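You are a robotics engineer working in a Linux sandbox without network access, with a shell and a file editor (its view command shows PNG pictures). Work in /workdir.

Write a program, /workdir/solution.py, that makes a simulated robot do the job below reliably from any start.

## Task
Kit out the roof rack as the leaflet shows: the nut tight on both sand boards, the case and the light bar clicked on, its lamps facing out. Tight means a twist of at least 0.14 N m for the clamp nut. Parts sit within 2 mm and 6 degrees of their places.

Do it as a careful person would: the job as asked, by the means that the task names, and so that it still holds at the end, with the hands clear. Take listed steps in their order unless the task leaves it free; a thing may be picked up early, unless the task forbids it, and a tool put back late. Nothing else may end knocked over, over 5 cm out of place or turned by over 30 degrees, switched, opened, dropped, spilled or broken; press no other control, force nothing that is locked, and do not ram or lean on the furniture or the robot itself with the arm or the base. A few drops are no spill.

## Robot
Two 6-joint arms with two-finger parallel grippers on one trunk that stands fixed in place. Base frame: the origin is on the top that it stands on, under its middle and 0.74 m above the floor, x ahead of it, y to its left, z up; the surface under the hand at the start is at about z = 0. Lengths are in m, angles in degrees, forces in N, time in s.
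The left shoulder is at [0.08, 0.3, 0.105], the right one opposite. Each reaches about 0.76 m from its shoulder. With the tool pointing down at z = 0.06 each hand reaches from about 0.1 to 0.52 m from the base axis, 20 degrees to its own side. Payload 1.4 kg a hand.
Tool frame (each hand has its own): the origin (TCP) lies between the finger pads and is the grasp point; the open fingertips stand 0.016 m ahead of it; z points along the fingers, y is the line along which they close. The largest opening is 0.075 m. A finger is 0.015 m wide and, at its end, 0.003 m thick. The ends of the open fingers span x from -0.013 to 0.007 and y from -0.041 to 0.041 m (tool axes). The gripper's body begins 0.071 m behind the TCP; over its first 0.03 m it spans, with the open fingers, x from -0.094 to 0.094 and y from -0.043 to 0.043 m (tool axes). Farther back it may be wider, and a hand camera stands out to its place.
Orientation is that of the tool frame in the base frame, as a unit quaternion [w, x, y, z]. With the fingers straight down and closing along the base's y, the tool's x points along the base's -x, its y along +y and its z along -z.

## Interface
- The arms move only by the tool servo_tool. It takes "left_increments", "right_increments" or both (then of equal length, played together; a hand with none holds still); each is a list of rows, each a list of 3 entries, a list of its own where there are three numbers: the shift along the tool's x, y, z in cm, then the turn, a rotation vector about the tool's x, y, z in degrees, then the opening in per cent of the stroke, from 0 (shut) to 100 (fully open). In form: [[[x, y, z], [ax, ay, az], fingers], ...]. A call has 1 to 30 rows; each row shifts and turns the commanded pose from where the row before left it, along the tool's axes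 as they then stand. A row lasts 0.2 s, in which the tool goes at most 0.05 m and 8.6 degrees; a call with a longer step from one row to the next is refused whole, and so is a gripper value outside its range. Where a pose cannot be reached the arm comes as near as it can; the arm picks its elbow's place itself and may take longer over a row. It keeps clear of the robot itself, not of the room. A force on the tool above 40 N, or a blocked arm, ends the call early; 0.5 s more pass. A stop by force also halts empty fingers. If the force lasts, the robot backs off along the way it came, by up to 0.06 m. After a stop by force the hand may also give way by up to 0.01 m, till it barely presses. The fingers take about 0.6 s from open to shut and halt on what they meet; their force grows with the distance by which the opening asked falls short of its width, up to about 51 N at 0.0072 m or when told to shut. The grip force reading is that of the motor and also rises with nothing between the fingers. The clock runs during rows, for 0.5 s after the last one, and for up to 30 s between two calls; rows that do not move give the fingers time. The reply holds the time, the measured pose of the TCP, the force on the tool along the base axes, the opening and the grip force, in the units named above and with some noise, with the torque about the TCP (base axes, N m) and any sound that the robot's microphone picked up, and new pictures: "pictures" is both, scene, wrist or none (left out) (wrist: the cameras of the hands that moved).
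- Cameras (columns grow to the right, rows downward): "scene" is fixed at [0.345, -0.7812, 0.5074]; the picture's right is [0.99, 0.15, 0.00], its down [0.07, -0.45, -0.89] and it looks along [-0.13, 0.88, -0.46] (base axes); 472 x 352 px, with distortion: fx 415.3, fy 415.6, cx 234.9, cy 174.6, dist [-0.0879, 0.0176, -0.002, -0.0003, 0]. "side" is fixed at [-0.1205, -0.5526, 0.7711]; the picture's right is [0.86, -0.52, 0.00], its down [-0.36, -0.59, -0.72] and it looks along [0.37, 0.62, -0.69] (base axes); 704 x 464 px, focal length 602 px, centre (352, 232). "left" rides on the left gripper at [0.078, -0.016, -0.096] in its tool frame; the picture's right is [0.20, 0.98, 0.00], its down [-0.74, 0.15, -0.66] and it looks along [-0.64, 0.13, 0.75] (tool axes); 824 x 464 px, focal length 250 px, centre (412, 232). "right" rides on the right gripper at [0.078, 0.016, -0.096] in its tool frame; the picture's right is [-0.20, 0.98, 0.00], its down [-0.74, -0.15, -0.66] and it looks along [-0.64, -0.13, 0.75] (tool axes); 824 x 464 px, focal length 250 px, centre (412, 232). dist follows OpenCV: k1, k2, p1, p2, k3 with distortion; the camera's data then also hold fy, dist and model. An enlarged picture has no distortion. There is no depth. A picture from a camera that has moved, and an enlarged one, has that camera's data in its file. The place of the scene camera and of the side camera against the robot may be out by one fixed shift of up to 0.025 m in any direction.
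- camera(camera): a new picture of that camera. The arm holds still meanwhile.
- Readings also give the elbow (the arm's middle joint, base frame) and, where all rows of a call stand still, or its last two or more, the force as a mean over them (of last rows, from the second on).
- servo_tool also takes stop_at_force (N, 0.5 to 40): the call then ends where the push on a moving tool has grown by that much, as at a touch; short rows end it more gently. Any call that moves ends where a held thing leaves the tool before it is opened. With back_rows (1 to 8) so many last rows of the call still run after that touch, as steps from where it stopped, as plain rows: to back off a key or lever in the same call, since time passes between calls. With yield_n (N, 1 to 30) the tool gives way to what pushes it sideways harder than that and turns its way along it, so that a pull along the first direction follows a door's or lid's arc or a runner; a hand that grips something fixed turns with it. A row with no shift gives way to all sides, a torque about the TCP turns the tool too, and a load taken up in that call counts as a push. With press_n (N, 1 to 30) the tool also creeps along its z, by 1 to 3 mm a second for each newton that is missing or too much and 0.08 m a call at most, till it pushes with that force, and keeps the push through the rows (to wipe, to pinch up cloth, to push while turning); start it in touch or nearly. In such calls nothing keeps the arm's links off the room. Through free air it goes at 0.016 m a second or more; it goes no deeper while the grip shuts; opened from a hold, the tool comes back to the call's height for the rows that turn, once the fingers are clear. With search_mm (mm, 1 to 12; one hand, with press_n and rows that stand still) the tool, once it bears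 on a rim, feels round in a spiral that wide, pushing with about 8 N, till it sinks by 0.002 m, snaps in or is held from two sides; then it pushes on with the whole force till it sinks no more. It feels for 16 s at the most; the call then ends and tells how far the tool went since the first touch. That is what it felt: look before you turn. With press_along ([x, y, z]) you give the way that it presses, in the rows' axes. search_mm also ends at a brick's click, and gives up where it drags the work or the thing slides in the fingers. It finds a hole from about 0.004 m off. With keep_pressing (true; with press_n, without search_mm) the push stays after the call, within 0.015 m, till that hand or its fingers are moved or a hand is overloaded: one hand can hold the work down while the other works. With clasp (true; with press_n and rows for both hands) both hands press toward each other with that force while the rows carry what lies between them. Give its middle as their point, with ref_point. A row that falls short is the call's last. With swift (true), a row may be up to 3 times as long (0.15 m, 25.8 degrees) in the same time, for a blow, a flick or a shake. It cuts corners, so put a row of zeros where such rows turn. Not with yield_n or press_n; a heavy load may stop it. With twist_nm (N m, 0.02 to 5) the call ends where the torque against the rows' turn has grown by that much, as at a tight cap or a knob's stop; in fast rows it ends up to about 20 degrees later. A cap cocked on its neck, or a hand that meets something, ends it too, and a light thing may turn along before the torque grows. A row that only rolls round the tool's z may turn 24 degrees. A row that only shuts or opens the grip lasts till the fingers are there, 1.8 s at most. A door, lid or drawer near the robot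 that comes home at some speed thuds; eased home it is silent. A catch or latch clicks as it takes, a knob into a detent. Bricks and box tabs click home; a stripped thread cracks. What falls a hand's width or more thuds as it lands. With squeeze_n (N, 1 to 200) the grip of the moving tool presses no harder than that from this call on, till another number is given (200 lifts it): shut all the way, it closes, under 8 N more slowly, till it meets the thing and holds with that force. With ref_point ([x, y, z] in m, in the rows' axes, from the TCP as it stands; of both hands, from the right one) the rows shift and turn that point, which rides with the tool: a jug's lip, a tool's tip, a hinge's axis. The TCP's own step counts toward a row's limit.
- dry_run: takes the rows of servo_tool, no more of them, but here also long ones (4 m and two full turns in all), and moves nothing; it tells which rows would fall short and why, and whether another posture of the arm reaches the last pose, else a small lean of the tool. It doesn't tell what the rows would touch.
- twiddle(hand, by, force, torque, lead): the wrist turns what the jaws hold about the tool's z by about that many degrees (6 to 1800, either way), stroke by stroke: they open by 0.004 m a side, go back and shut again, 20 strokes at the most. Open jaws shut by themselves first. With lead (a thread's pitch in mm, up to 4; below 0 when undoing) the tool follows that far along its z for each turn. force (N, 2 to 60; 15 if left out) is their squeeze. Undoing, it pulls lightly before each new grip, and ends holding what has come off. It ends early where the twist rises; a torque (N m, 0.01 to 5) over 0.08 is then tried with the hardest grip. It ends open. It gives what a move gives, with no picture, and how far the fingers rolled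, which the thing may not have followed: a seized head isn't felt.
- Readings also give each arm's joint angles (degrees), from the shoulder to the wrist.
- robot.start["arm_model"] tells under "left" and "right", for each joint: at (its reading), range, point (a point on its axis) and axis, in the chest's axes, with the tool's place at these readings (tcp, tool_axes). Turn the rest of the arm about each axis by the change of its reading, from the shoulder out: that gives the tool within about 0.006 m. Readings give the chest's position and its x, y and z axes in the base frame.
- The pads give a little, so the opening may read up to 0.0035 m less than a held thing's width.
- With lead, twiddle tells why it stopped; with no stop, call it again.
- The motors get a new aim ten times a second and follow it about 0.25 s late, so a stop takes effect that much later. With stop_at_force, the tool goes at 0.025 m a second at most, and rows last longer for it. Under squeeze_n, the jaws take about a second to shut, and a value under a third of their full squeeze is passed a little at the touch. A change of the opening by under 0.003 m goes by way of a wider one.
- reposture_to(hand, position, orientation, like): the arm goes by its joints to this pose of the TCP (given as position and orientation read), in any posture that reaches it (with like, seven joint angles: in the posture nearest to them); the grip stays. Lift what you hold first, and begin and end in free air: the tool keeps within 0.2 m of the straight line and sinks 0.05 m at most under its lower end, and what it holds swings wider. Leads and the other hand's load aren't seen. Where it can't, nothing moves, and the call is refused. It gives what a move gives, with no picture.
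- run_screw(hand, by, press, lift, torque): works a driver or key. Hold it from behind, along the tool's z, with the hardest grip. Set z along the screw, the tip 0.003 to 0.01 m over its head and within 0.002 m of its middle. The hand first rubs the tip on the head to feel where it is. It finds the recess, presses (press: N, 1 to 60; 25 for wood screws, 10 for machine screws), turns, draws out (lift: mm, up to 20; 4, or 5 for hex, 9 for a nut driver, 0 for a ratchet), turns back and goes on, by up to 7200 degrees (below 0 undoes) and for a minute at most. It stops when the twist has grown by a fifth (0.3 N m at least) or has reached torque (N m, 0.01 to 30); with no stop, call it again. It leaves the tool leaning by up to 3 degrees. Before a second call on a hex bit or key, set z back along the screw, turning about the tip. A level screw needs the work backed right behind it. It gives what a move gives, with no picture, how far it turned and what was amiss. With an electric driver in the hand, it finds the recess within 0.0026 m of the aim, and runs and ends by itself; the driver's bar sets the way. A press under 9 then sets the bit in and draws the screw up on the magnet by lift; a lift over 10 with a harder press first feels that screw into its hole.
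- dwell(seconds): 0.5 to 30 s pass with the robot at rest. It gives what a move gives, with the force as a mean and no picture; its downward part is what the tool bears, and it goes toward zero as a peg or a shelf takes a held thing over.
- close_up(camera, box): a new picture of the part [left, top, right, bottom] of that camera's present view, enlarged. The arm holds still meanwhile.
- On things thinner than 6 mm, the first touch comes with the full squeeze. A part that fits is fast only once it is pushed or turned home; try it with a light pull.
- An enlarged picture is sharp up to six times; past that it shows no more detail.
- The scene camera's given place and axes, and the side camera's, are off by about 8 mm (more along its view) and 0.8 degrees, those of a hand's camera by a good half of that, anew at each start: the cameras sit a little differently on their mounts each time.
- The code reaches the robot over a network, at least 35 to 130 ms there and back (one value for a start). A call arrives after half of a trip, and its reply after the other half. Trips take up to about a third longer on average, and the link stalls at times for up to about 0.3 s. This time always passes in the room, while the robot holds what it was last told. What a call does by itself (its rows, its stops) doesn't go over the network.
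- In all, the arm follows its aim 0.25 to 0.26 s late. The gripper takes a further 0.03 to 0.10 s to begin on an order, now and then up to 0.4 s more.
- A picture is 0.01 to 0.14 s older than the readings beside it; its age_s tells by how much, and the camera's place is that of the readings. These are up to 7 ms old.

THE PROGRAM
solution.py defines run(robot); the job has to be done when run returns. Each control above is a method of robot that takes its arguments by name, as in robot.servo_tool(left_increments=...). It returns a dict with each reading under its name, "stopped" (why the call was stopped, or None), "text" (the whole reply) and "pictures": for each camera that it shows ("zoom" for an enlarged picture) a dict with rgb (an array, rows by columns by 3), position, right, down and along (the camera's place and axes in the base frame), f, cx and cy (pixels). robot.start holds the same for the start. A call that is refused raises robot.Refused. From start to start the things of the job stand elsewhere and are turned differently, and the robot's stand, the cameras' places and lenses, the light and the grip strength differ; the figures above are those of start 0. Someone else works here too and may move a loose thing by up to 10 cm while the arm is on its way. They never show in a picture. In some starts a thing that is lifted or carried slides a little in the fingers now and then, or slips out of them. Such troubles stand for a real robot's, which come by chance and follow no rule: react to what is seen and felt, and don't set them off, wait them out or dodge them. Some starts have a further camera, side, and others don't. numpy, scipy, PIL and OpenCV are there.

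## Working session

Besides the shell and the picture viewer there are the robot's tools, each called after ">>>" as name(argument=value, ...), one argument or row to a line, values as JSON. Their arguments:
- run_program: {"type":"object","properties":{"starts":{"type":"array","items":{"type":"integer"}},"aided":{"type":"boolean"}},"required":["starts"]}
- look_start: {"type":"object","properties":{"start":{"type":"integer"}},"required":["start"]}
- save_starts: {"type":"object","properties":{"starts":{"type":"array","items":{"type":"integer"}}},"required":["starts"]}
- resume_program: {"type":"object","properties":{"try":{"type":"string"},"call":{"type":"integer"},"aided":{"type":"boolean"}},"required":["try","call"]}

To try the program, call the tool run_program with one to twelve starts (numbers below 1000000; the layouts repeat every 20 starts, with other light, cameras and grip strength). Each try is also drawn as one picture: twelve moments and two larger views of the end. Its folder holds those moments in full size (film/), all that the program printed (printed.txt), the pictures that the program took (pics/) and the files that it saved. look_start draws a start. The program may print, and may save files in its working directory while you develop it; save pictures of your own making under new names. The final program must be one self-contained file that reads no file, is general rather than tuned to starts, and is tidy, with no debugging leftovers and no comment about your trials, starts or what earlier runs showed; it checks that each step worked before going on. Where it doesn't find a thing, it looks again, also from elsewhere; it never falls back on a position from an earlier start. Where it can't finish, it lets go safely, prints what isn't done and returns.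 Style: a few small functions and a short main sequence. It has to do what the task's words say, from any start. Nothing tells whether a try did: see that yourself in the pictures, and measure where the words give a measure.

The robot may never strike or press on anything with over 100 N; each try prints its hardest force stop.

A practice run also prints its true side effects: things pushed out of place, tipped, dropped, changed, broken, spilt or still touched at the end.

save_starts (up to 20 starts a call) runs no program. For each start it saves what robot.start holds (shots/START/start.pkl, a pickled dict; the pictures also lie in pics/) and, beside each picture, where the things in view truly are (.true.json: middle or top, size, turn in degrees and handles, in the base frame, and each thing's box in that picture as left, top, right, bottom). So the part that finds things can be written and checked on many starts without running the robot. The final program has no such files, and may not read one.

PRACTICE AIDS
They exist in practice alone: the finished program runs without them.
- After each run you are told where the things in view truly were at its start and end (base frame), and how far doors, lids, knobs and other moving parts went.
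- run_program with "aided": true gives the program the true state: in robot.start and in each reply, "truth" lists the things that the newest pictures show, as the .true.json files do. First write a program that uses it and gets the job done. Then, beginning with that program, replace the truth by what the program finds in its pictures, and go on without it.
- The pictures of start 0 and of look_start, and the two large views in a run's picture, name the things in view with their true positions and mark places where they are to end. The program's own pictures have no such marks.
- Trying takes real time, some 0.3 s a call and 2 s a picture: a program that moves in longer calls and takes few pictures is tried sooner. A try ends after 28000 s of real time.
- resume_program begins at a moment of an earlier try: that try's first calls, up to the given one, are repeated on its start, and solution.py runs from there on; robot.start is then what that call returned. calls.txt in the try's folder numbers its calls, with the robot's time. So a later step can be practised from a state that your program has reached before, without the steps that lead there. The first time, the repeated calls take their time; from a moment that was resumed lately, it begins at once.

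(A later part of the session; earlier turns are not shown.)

>>> run_program(
  starts=[114,115,116,117,118,119,120,121,122,123,124,125],
  aided=false,
)

```text
start 114: the program ran to its end; ended at 1029 s after 654 calls; force stops 0; side effects: none; picture: runs/041_start114/film.png
truly, at the start (base frame, m): sand board middle [0.255, 0.317, 0.017], turned -27.0 degrees; sand board middle [0.229, 0.266, 0.017], turned -27.0 degrees; model jerry can middle [0.342, -0.217, 0.024], turned 130.0 degrees; model jerry can middle [0.253, -0.322, 0.024], turned 153.0 degrees; model extinguisher middle [0.417, 0.026, 0.022], turned 6.0 degrees; model cool box middle [0.133, -0.075, 0.016], turned -160.0 degrees; clamp nut middle [0.171, 0.164, 0.006], turned -20.0 degrees; model cargo case middle [0.136, -0.164, 0.015], turned -153.0 degrees; light bar middle [0.51, 0.211, 0.011], turned -94.0 degrees; spur gear middle [0.301, 0.422, 0.02], turned -90.0 degrees; board rest middle [0.242, 0.291, 0.007], turned -27.0 degrees; output gear middle [0.225, 0.422, 0.027], turned -90.0 degrees; gear block middle [0.263, 0.46, 0.006], turned -90.0 degrees; input gear middle [0.301, 0.498, 0.032], turned -90.0 degrees; thumb nut middle [0.373, 0.53, 0.006], turned -90.0 degrees; idler gear middle [0.225, 0.498, 0.027], turned -90.0 degrees
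truly, at the end (base frame, m): sand board middle [0.238, 0.034, 0.037], turned -90.0 degrees; sand board middle [0.239, 0.034, 0.043], turned -90.0 degrees; model jerry can middle [0.23, -0.078, 0.053], turned -90.0 degrees; model jerry can middle [0.274, -0.078, 0.053], turned -90.0 degrees; model extinguisher middle [0.328, -0.083, 0.051], turned -90.0 degrees; model cool box middle [0.316, -0.021, 0.045], turned -90.0 degrees; clamp nut middle [0.238, 0.035, 0.052], turned 87.0 degrees; model cargo case middle [0.316, 0.06, 0.044], turned 90.0 degrees; light bar middle [0.28, 0.127, 0.04], turned -90.0 degrees; idler gear middle [0.225, 0.498, 0.027], turned -90.0 degrees; input gear middle [0.301, 0.498, 0.032], turned -90.0 degrees; output gear middle [0.225, 0.422, 0.027], turned -90.0 degrees; gear block middle [0.263, 0.46, 0.006], turned -90.0 degrees; spur gear middle [0.301, 0.422, 0.02], turned -90.0 degrees; thumb nut middle [0.373, 0.53, 0.006], turned -90.0 degrees; top plate middle [0.355, 0.66, 0.005], turned -87.0 degrees
The clamp nut is down and withstands a twist of 0.2 N m.
The rack is kitted out.

start 115: the program ran to its end; ended at 1087 s after 698 calls; force stops 0; side effects: none; picture: runs/041_start115/film.png
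truly, at the start (base frame, m): sand board middle [0.252, 0.175, 0.017], turned 10.0 degrees; sand board middle [0.263, 0.117, 0.017], turned 10.0 degrees; model jerry can middle [0.202, -0.392, 0.024], turned 170.0 degrees; model jerry can middle [0.132, -0.068, 0.024], turned 53.0 degrees; model extinguisher middle [0.248, -0.37, 0.022], turned -143.0 degrees; model cool box middle [0.214, -0.287, 0.016], turned 114.0 degrees; clamp nut middle [0.467, 0.097, 0.006], turned 173.0 degrees; model cargo case middle [0.415, -0.348, 0.015], turned -19.0 degrees; light bar middle [0.198, 0.245, 0.011], turned -89.0 degrees; spur gear middle [0.351, 0.322, 0.02], turned -90.0 degrees; input gear middle [0.351, 0.398, 0.032], turned -90.0 degrees; gear block middle [0.313, 0.36, 0.006], turned -90.0 degrees; output gear middle [0.275, 0.322, 0.027], turned -90.0 degrees; thumb nut middle [0.423, 0.43, 0.006], turned -90.0 degrees; idler gear middle [0.275, 0.398, 0.027], turned -90.0 degrees; board rest middle [0.257, 0.146, 0.007], turned 10.0 degrees
truly, at the end (base frame, m): sand board middle [0.288, -0.064, 0.043], turned -90.0 degrees; sand board middle [0.288, -0.064, 0.037], turned -90.0 degrees; model jerry can middle [0.28, -0.179, 0.053], turned -90.0 degrees; model jerry can middle [0.324, -0.179, 0.053], turned -90.0 degrees; model extinguisher middle [0.378, -0.183, 0.051], turned -108.0 degrees; model cool box middle [0.366, -0.121, 0.045], turned -90.0 degrees; clamp nut middle [0.288, -0.065, 0.052], turned 18.0 degrees; model cargo case middle [0.366, -0.04, 0.044], turned 90.0 degrees; light bar middle [0.33, 0.027, 0.04], turned -90.0 degrees; idler gear middle [0.275, 0.398, 0.027], turned -90.0 degrees; input gear middle [0.351, 0.398, 0.032],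 turned -90.0 degrees; gear block middle [0.313, 0.36, 0.006], turned -90.0 degrees; top plate middle [0.405, 0.56, 0.005], turned -87.0 degrees; output gear middle [0.275, 0.322, 0.027], turned -90.0 degrees; thumb nut middle [0.423, 0.43, 0.006], turned -90.0 degrees; spur gear middle [0.351, 0.322, 0.02], turned -90.0 degrees
The clamp nut is down and withstands a twist of 0.2 N m.
The rack is kitted out.

start 116: the program ran to its end; ended at 1087 s after 669 calls; force stops 0; side effects: none; picture: runs/041_start116/film.png
truly, at the start (base frame, m): sand board middle [0.206, 0.156, 0.017], turned -6.0 degrees; sand board middle [0.2, 0.098, 0.017], turned -6.0 degrees; model jerry can middle [0.435, -0.325, 0.024], turned -5.0 degrees; model jerry can middle [0.328, -0.483, 0.024], turned 30.0 degrees; model extinguisher middle [0.303, -0.35, 0.022], turned 32.0 degrees; model cool box middle [0.168, -0.327, 0.016], turned 11.0 degrees; clamp nut middle [0.424, 0.053, 0.006], turned 53.0 degrees; model cargo case middle [0.168, -0.225, 0.015], turned -100.0 degrees; light bar middle [0.374, 0.1, 0.011], turned -93.0 degrees; spur gear middle [0.351, 0.272, 0.02], turned -90.0 degrees; input gear middle [0.351, 0.348, 0.032], turned -90.0 degrees; gear block middle [0.313, 0.31, 0.006], turned -90.0 degrees; thumb nut middle [0.423, 0.38, 0.006], turned -90.0 degrees; output gear middle [0.275, 0.272, 0.027], turned -90.0 degrees; idler gear middle [0.275, 0.348, 0.027], turned -90.0 degrees; top plate middle [0.405, 0.51, 0.005], turned -87.0 degrees
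truly, at the end (base frame, m): sand board middle [0.288, -0.114, 0.037], turned -90.0 degrees; sand board middle [0.288, -0.114, 0.043], turned 90.0 degrees; model jerry can middle [0.28, -0.229, 0.053], turned -90.0 degrees; model jerry can middle [0.324, -0.229, 0.053], turned -90.0 degrees; model extinguisher middle [0.378, -0.233, 0.051], turned -90.0 degrees; model cool box middle [0.366, -0.171, 0.045], turned -90.0 degrees; clamp nut middle [0.288, -0.115, 0.052], turned -179.0 degrees; model cargo case middle [0.366, -0.09, 0.044], turned -90.0 degrees; light bar middle [0.33, -0.023, 0.04], turned -90.0 degrees; idler gear middle [0.275, 0.348, 0.027], turned -90.0 degrees; top plate middle [0.405, 0.51, 0.005], turned -87.0 degrees; input gear middle [0.351, 0.348, 0.032], turned -90.0 degrees; bearing board middle [0.31, 0.71, 0.008], turned -90.0 degrees; gear block middle [0.313, 0.31, 0.006], turned -90.0 degrees; output gear middle [0.275, 0.272, 0.027], turned -90.0 degrees; thumb nut middle [0.423, 0.38, 0.006], turned -90.0 degrees
the clamp nut is no longer there
The clamp nut is down and withstands a twist of 0.2 N m.
The rack is kitted out.

start 117: the program ran to its end; ended at 1150 s after 697 calls; force stops 0; side effects: none; picture: runs/041_start117/film.png
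truly, at the start (base frame, m): sand board middle [0.216, 0.361, 0.017], turned 10.0 degrees; sand board middle [0.227, 0.304, 0.017], turned 10.0 degrees; model jerry can middle [0.177, 0.008, 0.024], turned -57.0 degrees; model jerry can middle [0.236, -0.126, 0.024], turned 94.0 degrees; model extinguisher middle [0.191, -0.212, 0.022], turned 119.0 degrees; model cool box middle [0.33, -0.148, 0.016], turned 12.0 degrees; clamp nut middle [0.425, 0.371, 0.006], turned -37.0 degrees; model cargo case middle [0.121, 0.088, 0.015], turned 141.0 degrees; light bar middle [0.562, 0.376, 0.011], turned 78.0 degrees; spur gear middle [0.351, 0.472, 0.02], turned -90.0 degrees; board rest middle [0.222, 0.332, 0.007], turned 10.0 degrees; output gear middle [0.275, 0.472, 0.027], turned -90.0 degrees; gear block middle [0.313, 0.51, 0.006], turned -90.0 degrees; input gear middle [0.351, 0.548, 0.032], turned -90.0 degrees; idler gear middle [0.275, 0.548, 0.027], turned -90.0 degrees; thumb nut middle [0.423, 0.58, 0.006], turned -90.0 degrees
truly, at the end (base frame, m): sand board middle [0.288, 0.084, 0.037], turned -90.0 degrees; sand board middle [0.288, 0.084, 0.043], turned -90.0 degrees; model jerry can middle [0.28, -0.029, 0.053], turned -90.0 degrees; model jerry can middle [0.324, -0.029, 0.053], turned -89.0 degrees; model extinguisher middle [0.378, -0.033, 0.051], turned -90.0 degrees; model cool box middle [0.366, 0.029, 0.045], turned 90.0 degrees; clamp nut middle [0.288, 0.085, 0.052], turned 159.0 degrees; model cargo case middle [0.366, 0.11, 0.044], turned 90.0 degrees; light bar middle [0.33, 0.177, 0.04], turned -90.0 degrees; idler gear middle [0.275, 0.548, 0.027], turned -90.0 degrees; output gear middle [0.275, 0.472, 0.027], turned -90.0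 degrees; input gear middle [0.351, 0.548, 0.032], turned -90.0 degrees; gear block middle [0.313, 0.51, 0.006], turned -90.0 degrees; spur gear middle [0.351, 0.472, 0.02], turned -90.0 degrees; orange t-shirt middle [0.2, -0.703, 0.026]; thumb nut middle [0.423, 0.58, 0.006], turned -90.0 degrees
the clamp nut is no longer there
The clamp nut is down and withstands a twist of 0.2 N m.
The rack is kitted out.

start 118: the program ran to its end; ended at 1061 s after 668 calls; force stops 0; side effects: none; picture: runs/041_start118/film.png
truly, at the start (base frame, m): sand board middle [0.24, 0.377, 0.017], turned -12.0 degrees; sand board middle [0.228, 0.32, 0.017], turned -12.0 degrees; model jerry can middle [0.132, 0.206, 0.024], turned -40.0 degrees; model jerry can middle [0.425, -0.045, 0.024], turned -81.0 degrees; model extinguisher middle [0.099, -0.179, 0.022], turned 115.0 degrees; model cool box middle [0.095, -0.017, 0.016], turned -50.0 degrees; clamp nut middle [0.358, 0.35, 0.006], turned -113.0 degrees; model cargo case middle [0.41, -0.149, 0.015], turned -45.0 degrees; light bar middle [0.513, 0.376, 0.011], turned 37.0 degrees; board rest middle [0.234, 0.348, 0.007], turned -12.0 degrees; spur gear middle [0.301, 0.472, 0.02], turned -90.0 degrees; output gear middle [0.225, 0.472, 0.027], turned -90.0 degrees; gear block middle [0.263, 0.51, 0.006], turned -90.0 degrees; roof rack leaflet middle [0.568, 0.07, 0.133], turned -89.0 degrees; input gear middle [0.301, 0.548, 0.032], turned -90.0 degrees; thumb nut middle [0.373, 0.58, 0.006], turned -90.0 degrees
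truly, at the end (base frame, m): sand board middle [0.238, 0.085, 0.037], turned -91.0 degrees; sand board middle [0.238, 0.084, 0.043], turned -91.0 degrees; model jerry can middle [0.23, -0.028, 0.053], turned -90.0 degrees; model jerry can middle [0.274, -0.029, 0.053], turned -90.0 degrees; model extinguisher middle [0.328, -0.033, 0.051], turned -88.0 degrees; model cool box middle [0.316, 0.029, 0.045], turned -90.0 degrees; clamp nut middle [0.238, 0.085, 0.052], turned 29.0 degrees; model cargo case middle [0.316, 0.11, 0.044], turned 90.0 degrees; light bar middle [0.28, 0.177, 0.04], turned -90.0 degrees; idler gear middle [0.225, 0.548, 0.027], turned -90.0 degrees; output gear middle [0.225, 0.472, 0.027], turned -90.0 degrees; input gear middle [0.301, 0.548, 0.032], turned -90.0 degrees; gear block middle [0.263, 0.51, 0.006], turned -90.0 degrees; spur gear middle [0.301, 0.472, 0.02], turned -90.0 degrees; thumb nut middle [0.373, 0.58, 0.006], turned -90.0 degrees; board rest middle [0.234, 0.348, 0.007], turned -12.0 degrees
The clamp nut is down and withstands a twist of 0.2 N m.
the right arm would meet the robot
The rack is kitted out.

start 119: the program ran to its end; ended at 1083 s after 658 calls; force stops 0; side effects: none; picture: runs/041_start119/film.png
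truly, at the start (base frame, m): sand board middle [0.395, 0.101, 0.017], turned -10.0 degrees; sand board middle [0.385, 0.044, 0.017], turned -10.0 degrees; model jerry can middle [0.23, -0.468, 0.024], turned 161.0 degrees; model jerry can middle [0.199, -0.088, 0.024], turned 44.0 degrees; model extinguisher middle [0.433, -0.2, 0.022], turned -32.0 degrees; model cool box middle [0.112, -0.48, 0.016], turned 169.0 degrees; clamp nut middle [0.486, -0.243, 0.006], turned 148.0 degrees; model cargo case middle [0.374, -0.394, 0.015], turned 175.0 degrees; light bar middle [0.496, -0.009, 0.011], turned 179.0 degrees; input gear middle [0.351, 0.298, 0.032], turned -90.0 degrees; thumb nut middle [0.423, 0.33, 0.006], turned -90.0 degrees; spur gear middle [0.351, 0.222, 0.02], turned -90.0 degrees; gear block middle [0.313, 0.26, 0.006], turned -90.0 degrees; idler gear middle [0.275, 0.298, 0.027], turned -90.0 degrees; output gear middle [0.275, 0.222, 0.027], turned -90.0 degrees; top plate middle [0.405, 0.46, 0.005], turned -87.0 degrees
truly, at the end (base frame, m): sand board middle [0.289, -0.164, 0.037], turned -90.0 degrees; sand board middle [0.288, -0.164, 0.043], turned 90.0 degrees; model jerry can middle [0.28, -0.279, 0.053], turned -90.0 degrees; model jerry can middle [0.324, -0.279, 0.053], turned -90.0 degrees; model extinguisher middle [0.378, -0.283, 0.051], turned -91.0 degrees; model cool box middle [0.366, -0.221, 0.045], turned -90.0 degrees; clamp nut middle [0.288, -0.165, 0.052], turned 149.0 degrees; model cargo case middle [0.366, -0.14, 0.044], turned -90.0 degrees; light bar middle [0.33, -0.073, 0.04], turned -90.0 degrees; bearing board middle [0.31, 0.66, 0.008], turned -90.0 degrees; top plate middle [0.405, 0.46, 0.005],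 turned -87.0 degrees; idler gear middle [0.275, 0.298, 0.027], turned -90.0 degrees; input gear middle [0.351, 0.298, 0.032], turned -90.0 degrees; thumb nut middle [0.423, 0.33, 0.006], turned -90.0 degrees; gear block middle [0.313, 0.26, 0.006], turned -90.0 degrees; output gear middle [0.275, 0.222, 0.027], turned -90.0 degrees
The clamp nut is down and withstands a twist of 0.2 N m.
The rack is kitted out.

start 120: the program ran to its end; ended at 1112 s after 703 calls; force stops 0; side effects: none; picture: runs/041_start120/film.png
truly, at the start (base frame, m): sand board middle [0.297, 0.311, 0.017], turned -18.0 degrees; sand board middle [0.279, 0.256, 0.017], turned -18.0 degrees; model jerry can middle [0.447, -0.009, 0.024], turned 104.0 degrees; model jerry can middle [0.393, -0.25, 0.024], turned -67.0 degrees; model extinguisher middle [0.501, -0.27, 0.022], turned -62.0 degrees; model cool box middle [0.327, -0.2, 0.016], turned -1.0 degrees; clamp nut middle [0.122, 0.054, 0.006], turned 157.0 degrees; model cargo case middle [0.245, -0.274, 0.015], turned -170.0 degrees; light bar middle [0.457, 0.157, 0.011], turned -169.0 degrees; board rest middle [0.288, 0.283, 0.007], turned -18.0 degrees; spur gear middle [0.351, 0.422, 0.02], turned -90.0 degrees; output gear middle [0.275, 0.422, 0.027], turned -90.0 degrees; gear block middle [0.313, 0.46, 0.006], turned -90.0 degrees; input gear middle [0.351, 0.498, 0.032], turned -90.0 degrees; idler gear middle [0.275, 0.498, 0.027], turned -90.0 degrees; thumb nut middle [0.423, 0.53, 0.006], turned -90.0 degrees
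truly, at the end (base frame, m): sand board middle [0.289, 0.034, 0.043], turned -90.0 degrees; sand board middle [0.289, 0.034, 0.037], turned -90.0 degrees; model jerry can middle [0.28, -0.079, 0.053], turned -90.0 degrees; model jerry can middle [0.324, -0.079, 0.053], turned -90.0 degrees; model extinguisher middle [0.378, -0.083, 0.051], turned -91.0 degrees; model cool box middle [0.366, -0.021, 0.045], turned 90.0 degrees; clamp nut middle [0.288, 0.035, 0.052], turned -122.0 degrees; model cargo case middle [0.366, 0.06, 0.044], turned -90.0 degrees; light bar middle [0.33, 0.127, 0.04], turned -90.0 degrees; idler gear middle [0.275, 0.498, 0.027], turned -90.0 degrees; input gear middle [0.351, 0.498, 0.032], turned -90.0 degrees; output gear middle [0.275, 0.422, 0.027], turned -90.0 degrees; gear block middle [0.313, 0.46, 0.006], turned -90.0 degrees; spur gear middle [0.351, 0.422, 0.02], turned -90.0 degrees; thumb nut middle [0.423, 0.53, 0.006], turned -90.0 degrees; top plate middle [0.405, 0.66, 0.005], turned -87.0 degrees
The clamp nut is down and withstands a twist of 0.2 N m.
The rack is kitted out.

start 121: the program ran to its end; ended at 1040 s after 645 calls; force stops 0; side effects: none; picture: runs/041_start121/film.png
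truly, at the start (base frame, m): sand board middle [0.359, 0.194, 0.017], turned 24.0 degrees; sand board middle [0.383, 0.141, 0.017], turned 24.0 degrees; model jerry can middle [0.123, -0.074, 0.024], turned -71.0 degrees; model jerry can middle [0.176, -0.122, 0.024], turned -145.0 degrees; model extinguisher middle [0.321, -0.295, 0.022], turned -17.0 degrees; model cool box middle [0.168, -0.294, 0.016], turned 161.0 degrees; clamp nut middle [0.212, 0.04, 0.006], turned -69.0 degrees; model cargo case middle [0.458, -0.079, 0.015], turned 71.0 degrees; light bar middle [0.582, 0.203, 0.011], turned -52.0 degrees; spur gear middle [0.351, 0.322, 0.02], turned -90.0 degrees; input gear middle [0.351, 0.398, 0.032], turned -90.0 degrees; gear block middle [0.313, 0.36, 0.006], turned -90.0 degrees; output gear middle [0.275, 0.322, 0.027], turned -90.0 degrees; board rest middle [0.371, 0.167, 0.007], turned 24.0 degrees; thumb nut middle [0.423, 0.43, 0.006], turned -90.0 degrees; idler gear middle [0.275, 0.398, 0.027], turned -90.0 degrees
truly, at the end (base frame, m): sand board middle [0.288, -0.064, 0.043], turned -91.0 degrees; sand board middle [0.288, -0.064, 0.037], turned -91.0 degrees; model jerry can middle [0.28, -0.179, 0.053], turned -90.0 degrees; model jerry can middle [0.324, -0.179, 0.053], turned -90.0 degrees; model extinguisher middle [0.378, -0.183, 0.051], turned -90.0 degrees; model cool box middle [0.366, -0.121, 0.045], turned 90.0 degrees; clamp nut middle [0.288, -0.065, 0.052], turned 166.0 degrees; model cargo case middle [0.366, -0.04, 0.044], turned 90.0 degrees; light bar middle [0.33, 0.027, 0.04], turned -90.0 degrees; idler gear middle [0.275, 0.398, 0.027], turned -90.0 degrees; input gear middle [0.351, 0.398, 0.032],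 turned -90.0 degrees; gear block middle [0.313, 0.36, 0.006], turned -90.0 degrees; top plate middle [0.405, 0.56, 0.005], turned -87.0 degrees; output gear middle [0.275, 0.322, 0.027], turned -90.0 degrees; thumb nut middle [0.423, 0.43, 0.006], turned -90.0 degrees; spur gear middle [0.351, 0.322, 0.02], turned -90.0 degrees
The clamp nut is down and withstands a twist of 0.2 N m.
The rack is kitted out.

start 122: the program ran to its end; ended at 934 s after 605 calls; force stops 0; side effects: none; picture: runs/041_start122/film.png
truly, at the start (base frame, m): sand board middle [0.26, 0.261, 0.017], turned -5.0 degrees; sand board middle [0.256, 0.204, 0.017], turned -5.0 degrees; model jerry can middle [0.095, -0.123, 0.024], turned -157.0 degrees; model jerry can middle [-0.069, -0.139, 0.024], turned -109.0 degrees; model extinguisher middle [0.375, 0.007, 0.022], turned -66.0 degrees; model cool box middle [0.176, -0.214, 0.016], turned 94.0 degrees; clamp nut middle [0.117, 0.151, 0.006], turned 61.0 degrees; model cargo case middle [0.271, -0.287, 0.015], turned 95.0 degrees; light bar middle [0.372, 0.189, 0.011], turned -19.0 degrees; board rest middle [0.258, 0.232, 0.007], turned -5.0 degrees; spur gear middle [0.251, 0.422, 0.02], turned -90.0 degrees; input gear middle [0.251, 0.498, 0.032], turned -90.0 degrees; thumb nut middle [0.323, 0.53, 0.006], turned -90.0 degrees; gear block middle [0.213, 0.46, 0.006], turned -90.0 degrees; output gear middle [0.175, 0.422, 0.027], turned -90.0 degrees; idler gear middle [0.175, 0.498, 0.027], turned -90.0 degrees
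truly, at the end (base frame, m): sand board middle [0.189, 0.035, 0.043], turned -90.0 degrees; sand board middle [0.188, 0.035, 0.037], turned -90.0 degrees; model jerry can middle [0.18, -0.079, 0.053], turned -90.0 degrees; model jerry can middle [0.224, -0.078, 0.053], turned -90.0 degrees; model extinguisher middle [0.278, -0.083, 0.051], turned -90.0 degrees; model cool box middle [0.266, -0.021, 0.045], turned 90.0 degrees; clamp nut middle [0.188, 0.035, 0.052], turned 61.0 degrees; model cargo case middle [0.266, 0.06, 0.044], turned 90.0 degrees; light bar middle [0.23, 0.127, 0.04], turned -90.0 degrees; input gear middle [0.251, 0.498, 0.032], turned -90.0 degrees; idler gear middle [0.175, 0.498, 0.027], turned -90.0 degrees; gear block middle [0.213, 0.46, 0.006], turned -90.0 degrees; output gear middle [0.175, 0.422, 0.027], turned -90.0 degrees; spur gear middle [0.251, 0.422, 0.02], turned -90.0 degrees; thumb nut middle [0.323, 0.53, 0.006], turned -90.0 degrees; top plate middle [0.305, 0.66, 0.005], turned -87.0 degrees
The clamp nut is down and withstands a twist of 0.2 N m.
the right arm has no free way
The rack is kitted out.

start 123: the program ran to its end; ended at 1020 s after 664 calls; force stops 0; side effects: none; picture: runs/041_start123/film.png
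truly, at the start (base frame, m): sand board middle [0.258, 0.304, 0.017], turned 10.0 degrees; sand board middle [0.268, 0.247, 0.017], turned 10.0 degrees; model jerry can middle [0.252, -0.266, 0.024], turned -126.0 degrees; model jerry can middle [0.142, -0.138, 0.024], turned -113.0 degrees; model extinguisher middle [0.469, -0.271, 0.022], turned 74.0 degrees; model cool box middle [0.146, -0.241, 0.016], turned -107.0 degrees; clamp nut middle [0.207, 0.103, 0.006], turned -26.0 degrees; model cargo case middle [0.369, -0.217, 0.015], turned -170.0 degrees; light bar middle [0.436, 0.184, 0.011], turned -153.0 degrees; spur gear middle [0.351, 0.422, 0.02], turned -90.0 degrees; board rest middle [0.263, 0.276, 0.007], turned 10.0 degrees; output gear middle [0.275, 0.422, 0.027], turned -90.0 degrees; gear block middle [0.313, 0.46, 0.006], turned -90.0 degrees; input gear middle [0.351, 0.498, 0.032], turned -90.0 degrees; idler gear middle [0.275, 0.498, 0.027], turned -90.0 degrees; thumb nut middle [0.423, 0.53, 0.006], turned -90.0 degrees
truly, at the end (base frame, m): sand board middle [0.289, 0.034, 0.043], turned -90.0 degrees; sand board middle [0.288, 0.035, 0.037], turned -90.0 degrees; model jerry can middle [0.28, -0.079, 0.053], turned -90.0 degrees; model jerry can middle [0.324, -0.079, 0.053], turned -90.0 degrees; model extinguisher middle [0.378, -0.083, 0.051], turned -91.0 degrees; model cool box middle [0.366, -0.021, 0.045], turned 89.0 degrees; clamp nut middle [0.288, 0.035, 0.052], turned -115.0 degrees; model cargo case middle [0.366, 0.06, 0.044], turned -90.0 degrees; light bar middle [0.33, 0.127, 0.04], turned -90.0 degrees; idler gear middle [0.275, 0.498, 0.027], turned -90.0 degrees; input gear middle [0.351, 0.498, 0.032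], turned -90.0 degrees; output gear middle [0.275, 0.422, 0.027], turned -90.0 degrees; gear block middle [0.313, 0.46, 0.006], turned -90.0 degrees; spur gear middle [0.351, 0.422, 0.02], turned -90.0 degrees; thumb nut middle [0.423, 0.53, 0.006], turned -90.0 degrees; top plate middle [0.405, 0.66, 0.005], turned -87.0 degrees
The clamp nut is down and withstands a twist of 0.2 N m.
The rack is kitted out.

start 124: the program ran to its end; ended at 1046 s after 654 calls; force stops 0; side effects: none; picture: runs/041_start124/film.png
truly, at the start (base frame, m): sand board middle [0.292, 0.288, 0.017], turned -19.0 degrees; sand board middle [0.273, 0.234, 0.017], turned -19.0 degrees; model jerry can middle [0.283, -0.189, 0.024], turned 136.0 degrees; model jerry can middle [0.239, -0.319, 0.024], turned -129.0 degrees; model extinguisher middle [0.468, -0.135, 0.022], turned 80.0 degrees; model cool box middle [0.148, -0.273, 0.016], turned -68.0 degrees; clamp nut middle [0.132, 0.167, 0.006], turned -43.0 degrees; model cargo case middle [0.407, -0.242, 0.015], turned 76.0 degrees; light bar middle [0.448, 0.176, 0.011], turned -161.0 degrees; board rest middle [0.282, 0.261, 0.007], turned -19.0 degrees; spur gear middle [0.351, 0.422, 0.02], turned -90.0 degrees; output gear middle [0.275, 0.422, 0.027], turned -90.0 degrees; gear block middle [0.313, 0.46, 0.006], turned -90.0 degrees; input gear middle [0.351, 0.498, 0.032], turned -90.0 degrees; idler gear middle [0.275, 0.498, 0.027], turned -90.0 degrees; thumb nut middle [0.423, 0.53, 0.006], turned -90.0 degrees
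truly, at the end (base frame, m): sand board middle [0.289, 0.035, 0.043], turned -90.0 degrees; sand board middle [0.289, 0.035, 0.037], turned -90.0 degrees; model jerry can middle [0.28, -0.078, 0.053], turned -90.0 degrees; model jerry can middle [0.324, -0.079, 0.053], turned -90.0 degrees; model extinguisher middle [0.378, -0.083, 0.051], turned -90.0 degrees; model cool box middle [0.366, -0.021, 0.045], turned -90.0 degrees; clamp nut middle [0.288, 0.035, 0.052], turned 140.0 degrees; model cargo case middle [0.366, 0.06, 0.044], turned 90.0 degrees; light bar middle [0.33, 0.127, 0.04], turned -90.0 degrees; idler gear middle [0.275, 0.498, 0.027], turned -90.0 degrees; input gear middle [0.351, 0.498, 0.032], turned -90.0 degrees; output gear middle [0.275, 0.422, 0.027], turned -90.0 degrees; gear block middle [0.313, 0.46, 0.006], turned -90.0 degrees; spur gear middle [0.351, 0.422, 0.02], turned -90.0 degrees; thumb nut middle [0.423, 0.53, 0.006], turned -90.0 degrees; orange t-shirt middle [0.2, -0.753, 0.026]
The clamp nut is down and withstands a twist of 0.2 N m.
The rack is kitted out.

start 125: the program ran to its end; ended at 1005 s after 615 calls; force stops 0; side effects: none; picture: runs/041_start125/film.png
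truly, at the start (base frame, m): sand board middle [0.172, -0.045, 0.017], turned -24.0 degrees; sand board middle [0.149, -0.098, 0.017], turned -24.0 degrees; model jerry can middle [0.216, -0.54, 0.024], turned -79.0 degrees; model jerry can middle [0.436, -0.468, 0.024], turned 13.0 degrees; model extinguisher middle [0.483, -0.269, 0.022], turned -101.0 degrees; model cool box middle [0.127, -0.455, 0.016], turned 50.0 degrees; clamp nut middle [0.381, -0.078, 0.006], turned -12.0 degrees; model cargo case middle [0.314, -0.499, 0.015], turned 6.0 degrees; light bar middle [0.427, 0.023, 0.011], turned -137.0 degrees; top plate middle [0.405, 0.36, 0.005], turned -87.0 degrees; thumb nut middle [0.423, 0.23, 0.006], turned -90.0 degrees; input gear middle [0.351, 0.198, 0.032], turned -90.0 degrees; idler gear middle [0.275, 0.198, 0.027], turned -90.0 degrees; gear block middle [0.313, 0.16, 0.006], turned -90.0 degrees; gearbox leaflet middle [0.594, 0.36, 0.133], turned -90.0 degrees; spur gear middle [0.351, 0.122, 0.02], turned -90.0 degrees
truly, at the end (base frame, m): sand board middle [0.288, -0.264, 0.043], turned 89.0 degrees; sand board middle [0.288, -0.264, 0.037], turned -91.0 degrees; model jerry can middle [0.28, -0.379, 0.053], turned -90.0 degrees; model jerry can middle [0.324, -0.379, 0.053], turned -90.0 degrees; model extinguisher middle [0.378, -0.383, 0.051], turned -91.0 degrees; model cool box middle [0.366, -0.321, 0.045], turned 89.0 degrees; clamp nut middle [0.288, -0.265, 0.052], turned 166.0 degrees; model cargo case middle [0.366, -0.24, 0.044], turned 90.0 degrees; light bar middle [0.33, -0.173, 0.04], turned -90.0 degrees; bearing board middle [0.31, 0.56, 0.008], turned -90.0 degrees; top plate middle [0.405, 0.36, 0.005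], turned -87.0 degrees; idler gear middle [0.275, 0.198, 0.027], turned -90.0 degrees; input gear middle [0.351, 0.198, 0.032], turned -90.0 degrees; thumb nut middle [0.423, 0.23, 0.006], turned -90.0 degrees; gearbox leaflet middle [0.594, 0.36, 0.133], turned -90.0 degrees; gear block middle [0.313, 0.16, 0.006], turned -90.0 degrees
The clamp nut is down and withstands a twist of 0.2 N m.
The rack is kitted out.
```

```bash
cd /workdir && cat zs.py | head -40; cat p2.sh; ls runs/041_start115/pics | tail -40; tail -75 runs/041_start115/calls.txt | cut -c1-200
```

```text
import glob,cv2,sys
from dev import sheet
# zs.py cols width run:from:to:step ... : montage of a clean run's own pictures
ims=[]
for a in sys.argv[3:]:
    run,lo,hi,step=a.split(':')
    fs=[f for f in sorted(glob.glob(f'runs/{run}/pics/*.png'),key=lambda f:int(f.split('/')[-1].split('_')[0])) if int(lo)<=int(f.split('/')[-1].split('_')[0])<=int(hi)]
    for f in fs[::int(step)]:
        im=cv2.imread(f)[...,::-1].copy();cv2.putText(im,run[-3:]+' '+f.split('/')[-1][:-4],(5,40),0,1.4,(255,255,0),3);ims.append(im)
sheet(ims,int(sys.argv[1]),'pics/a.png',int(sys.argv[2]))
#!/bin/bash
awk -F'[][|]' -v a=$2 -v b=$3 '$2>=a && $2<=b' runs/$1*/log.txt | sed 's/array//g; s/np.float64//g; s/  */ /g; s/|[0-9]*s\]//; s/| stopped: None |//' | grep -v "move 1.5\|CALL dwell" | cut -c1-${4:-150}
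681_zoom.json
681_zoom.png
690_zoom.json
690_zoom.png
692_zoom.json
692_zoom.png
695_zoom.json
695_zoom.png
697_zoom.json
697_zoom.png
703_zoom.json
703_zoom.png
705_zoom.json
705_zoom.png
709_right.json
709_right.png
711_zoom.json
711_zoom.png
714_zoom.json
714_zoom.png
717_zoom.json
717_zoom.png
722_zoom.json
722_zoom.png
725_zoom.json
725_zoom.png
727_zoom.json
727_zoom.png
734_zoom.json
734_zoom.png
736_zoom.json
736_zoom.png
739_zoom.json
739_zoom.png
741_zoom.json
741_zoom.png
747_zoom.json
747_zoom.png
749_zoom.json
749_zoom.png
624 993.6 s servo_tool
625 994.4 s servo_tool
626 995.5 s dwell
627 995.5 s close_up
628 996.8 s dwell
629 998.1 s dwell
630 998.2 s close_up
631 999.9 s servo_tool
632 1001.4 s servo_tool
633 1003.5 s servo_tool
634 1005.2 s servo_tool
635 1006.9 s servo_tool
636 1008.0 s dwell
637 1009.3 s dwell
638 1009.3 s close_up
639 1010.5 s dwell
640 1010.6 s close_up
641 1013.9 s servo_tool
642 1015.0 s dwell
643 1015.1 s close_up
644 1016.3 s dwell
645 1016.4 s close_up
646 1018.0 s servo_tool
647 1020.2 s servo_tool
648 1021.6 s servo_tool
649 1022.4 s servo_tool
650 1023.5 s dwell
651 1023.6 s close_up
652 1024.9 s dwell
653 1025.0 s close_up
654 1027.7 s servo_tool
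655 1028.7 s dwell
656 1030.0 s dwell
657 1030.1 s camera
658 1031.3 s dwell
659 1031.4 s close_up
660 1038.0 s servo_tool
661 1039.0 s dwell
662 1039.1 s close_up
663 1040.7 s servo_tool
664 1041.8 s dwell
665 1041.9 s close_up
666 1043.8 s servo_tool
667 1047.6 s servo_tool
668 1049.6 s servo_tool
669 1050.7 s dwell
670 1050.7 s close_up
671 1054.9 s servo_tool
672 1055.9 s dwell
673 1056.0 s close_up
674 1057.3 s dwell
675 1057.4 s close_up
676 1059.4 s servo_tool
677 1061.5 s servo_tool
678 1063.5 s servo_tool
679 1064.6 s dwell
680 1065.8 s dwell
681 1065.9 s close_up
682 1067.1 s dwell
683 1067.2 s close_up
684 1070.5 s servo_tool
685 1071.5 s dwell
686 1071.6 s close_up
687 1073.0 s dwell
688 1073.0 s close_up
689 1074.6 s servo_tool
690 1076.5 s servo_tool
691 1077.9 s servo_tool
692 1078.9 s servo_tool
693 1080.0 s dwell
694 1080.0 s close_up
695 1081.3 s dwell
696 1081.4 s close_up
697 1086.2 s servo_tool
698 1087.1 s servo_tool
```

```bash
cd /workdir && python zs.py 4 480 041_start115:709:750:1
```

```text
(no output)
```

View /workdir/pics/a.png

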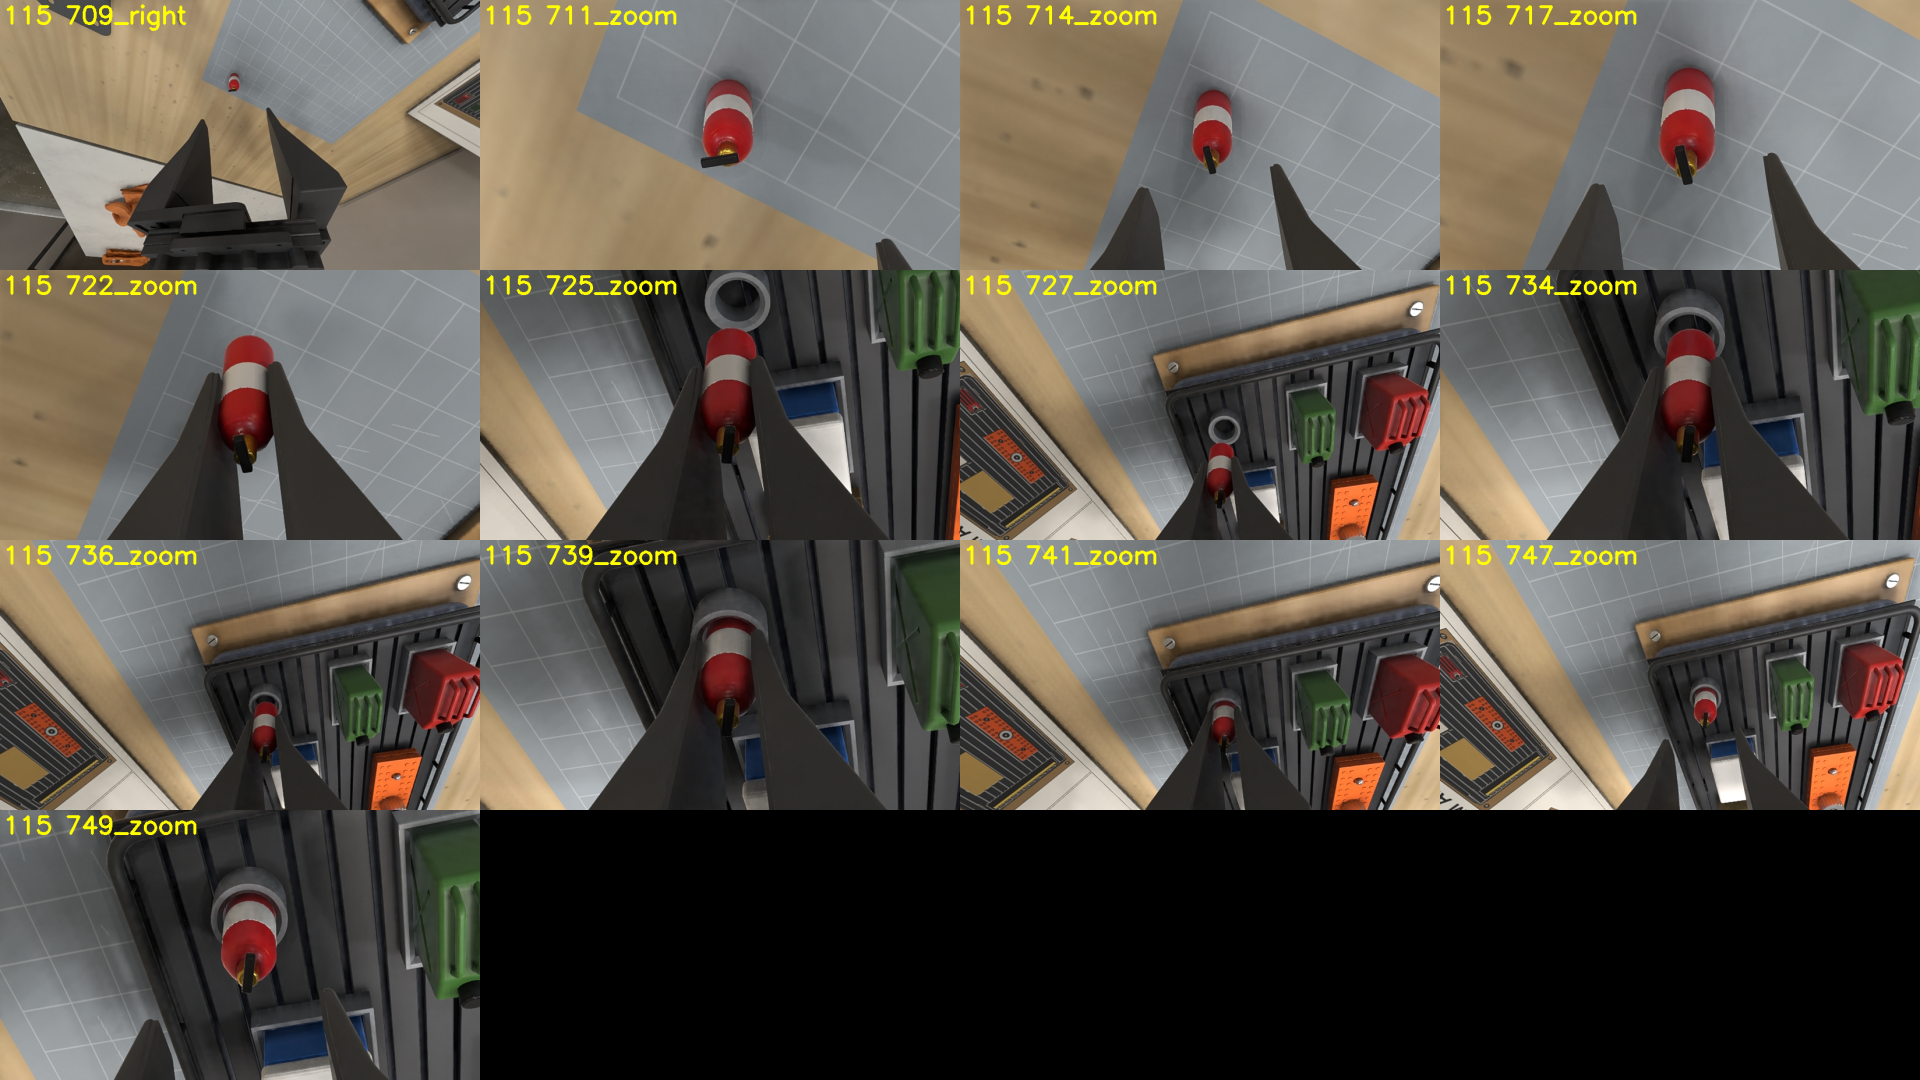

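```bash
cd /workdir; cat runs/041_start115/pics/722_zoom.json; ls runs/041_start115
```

```text
{"position": [0.1809, -0.4066, 0.1652], "right": [-0.4492, 0.893, 0.0297], "down": [0.7008, 0.3315, 0.6316], "along": [0.5542, 0.3046, -0.7746], "f": 873.3, "cx": 453.9, "cy": 296.5, "age_s": 0.03}calls.txt
film
film.png
pics
printed.txt
solution.py
```

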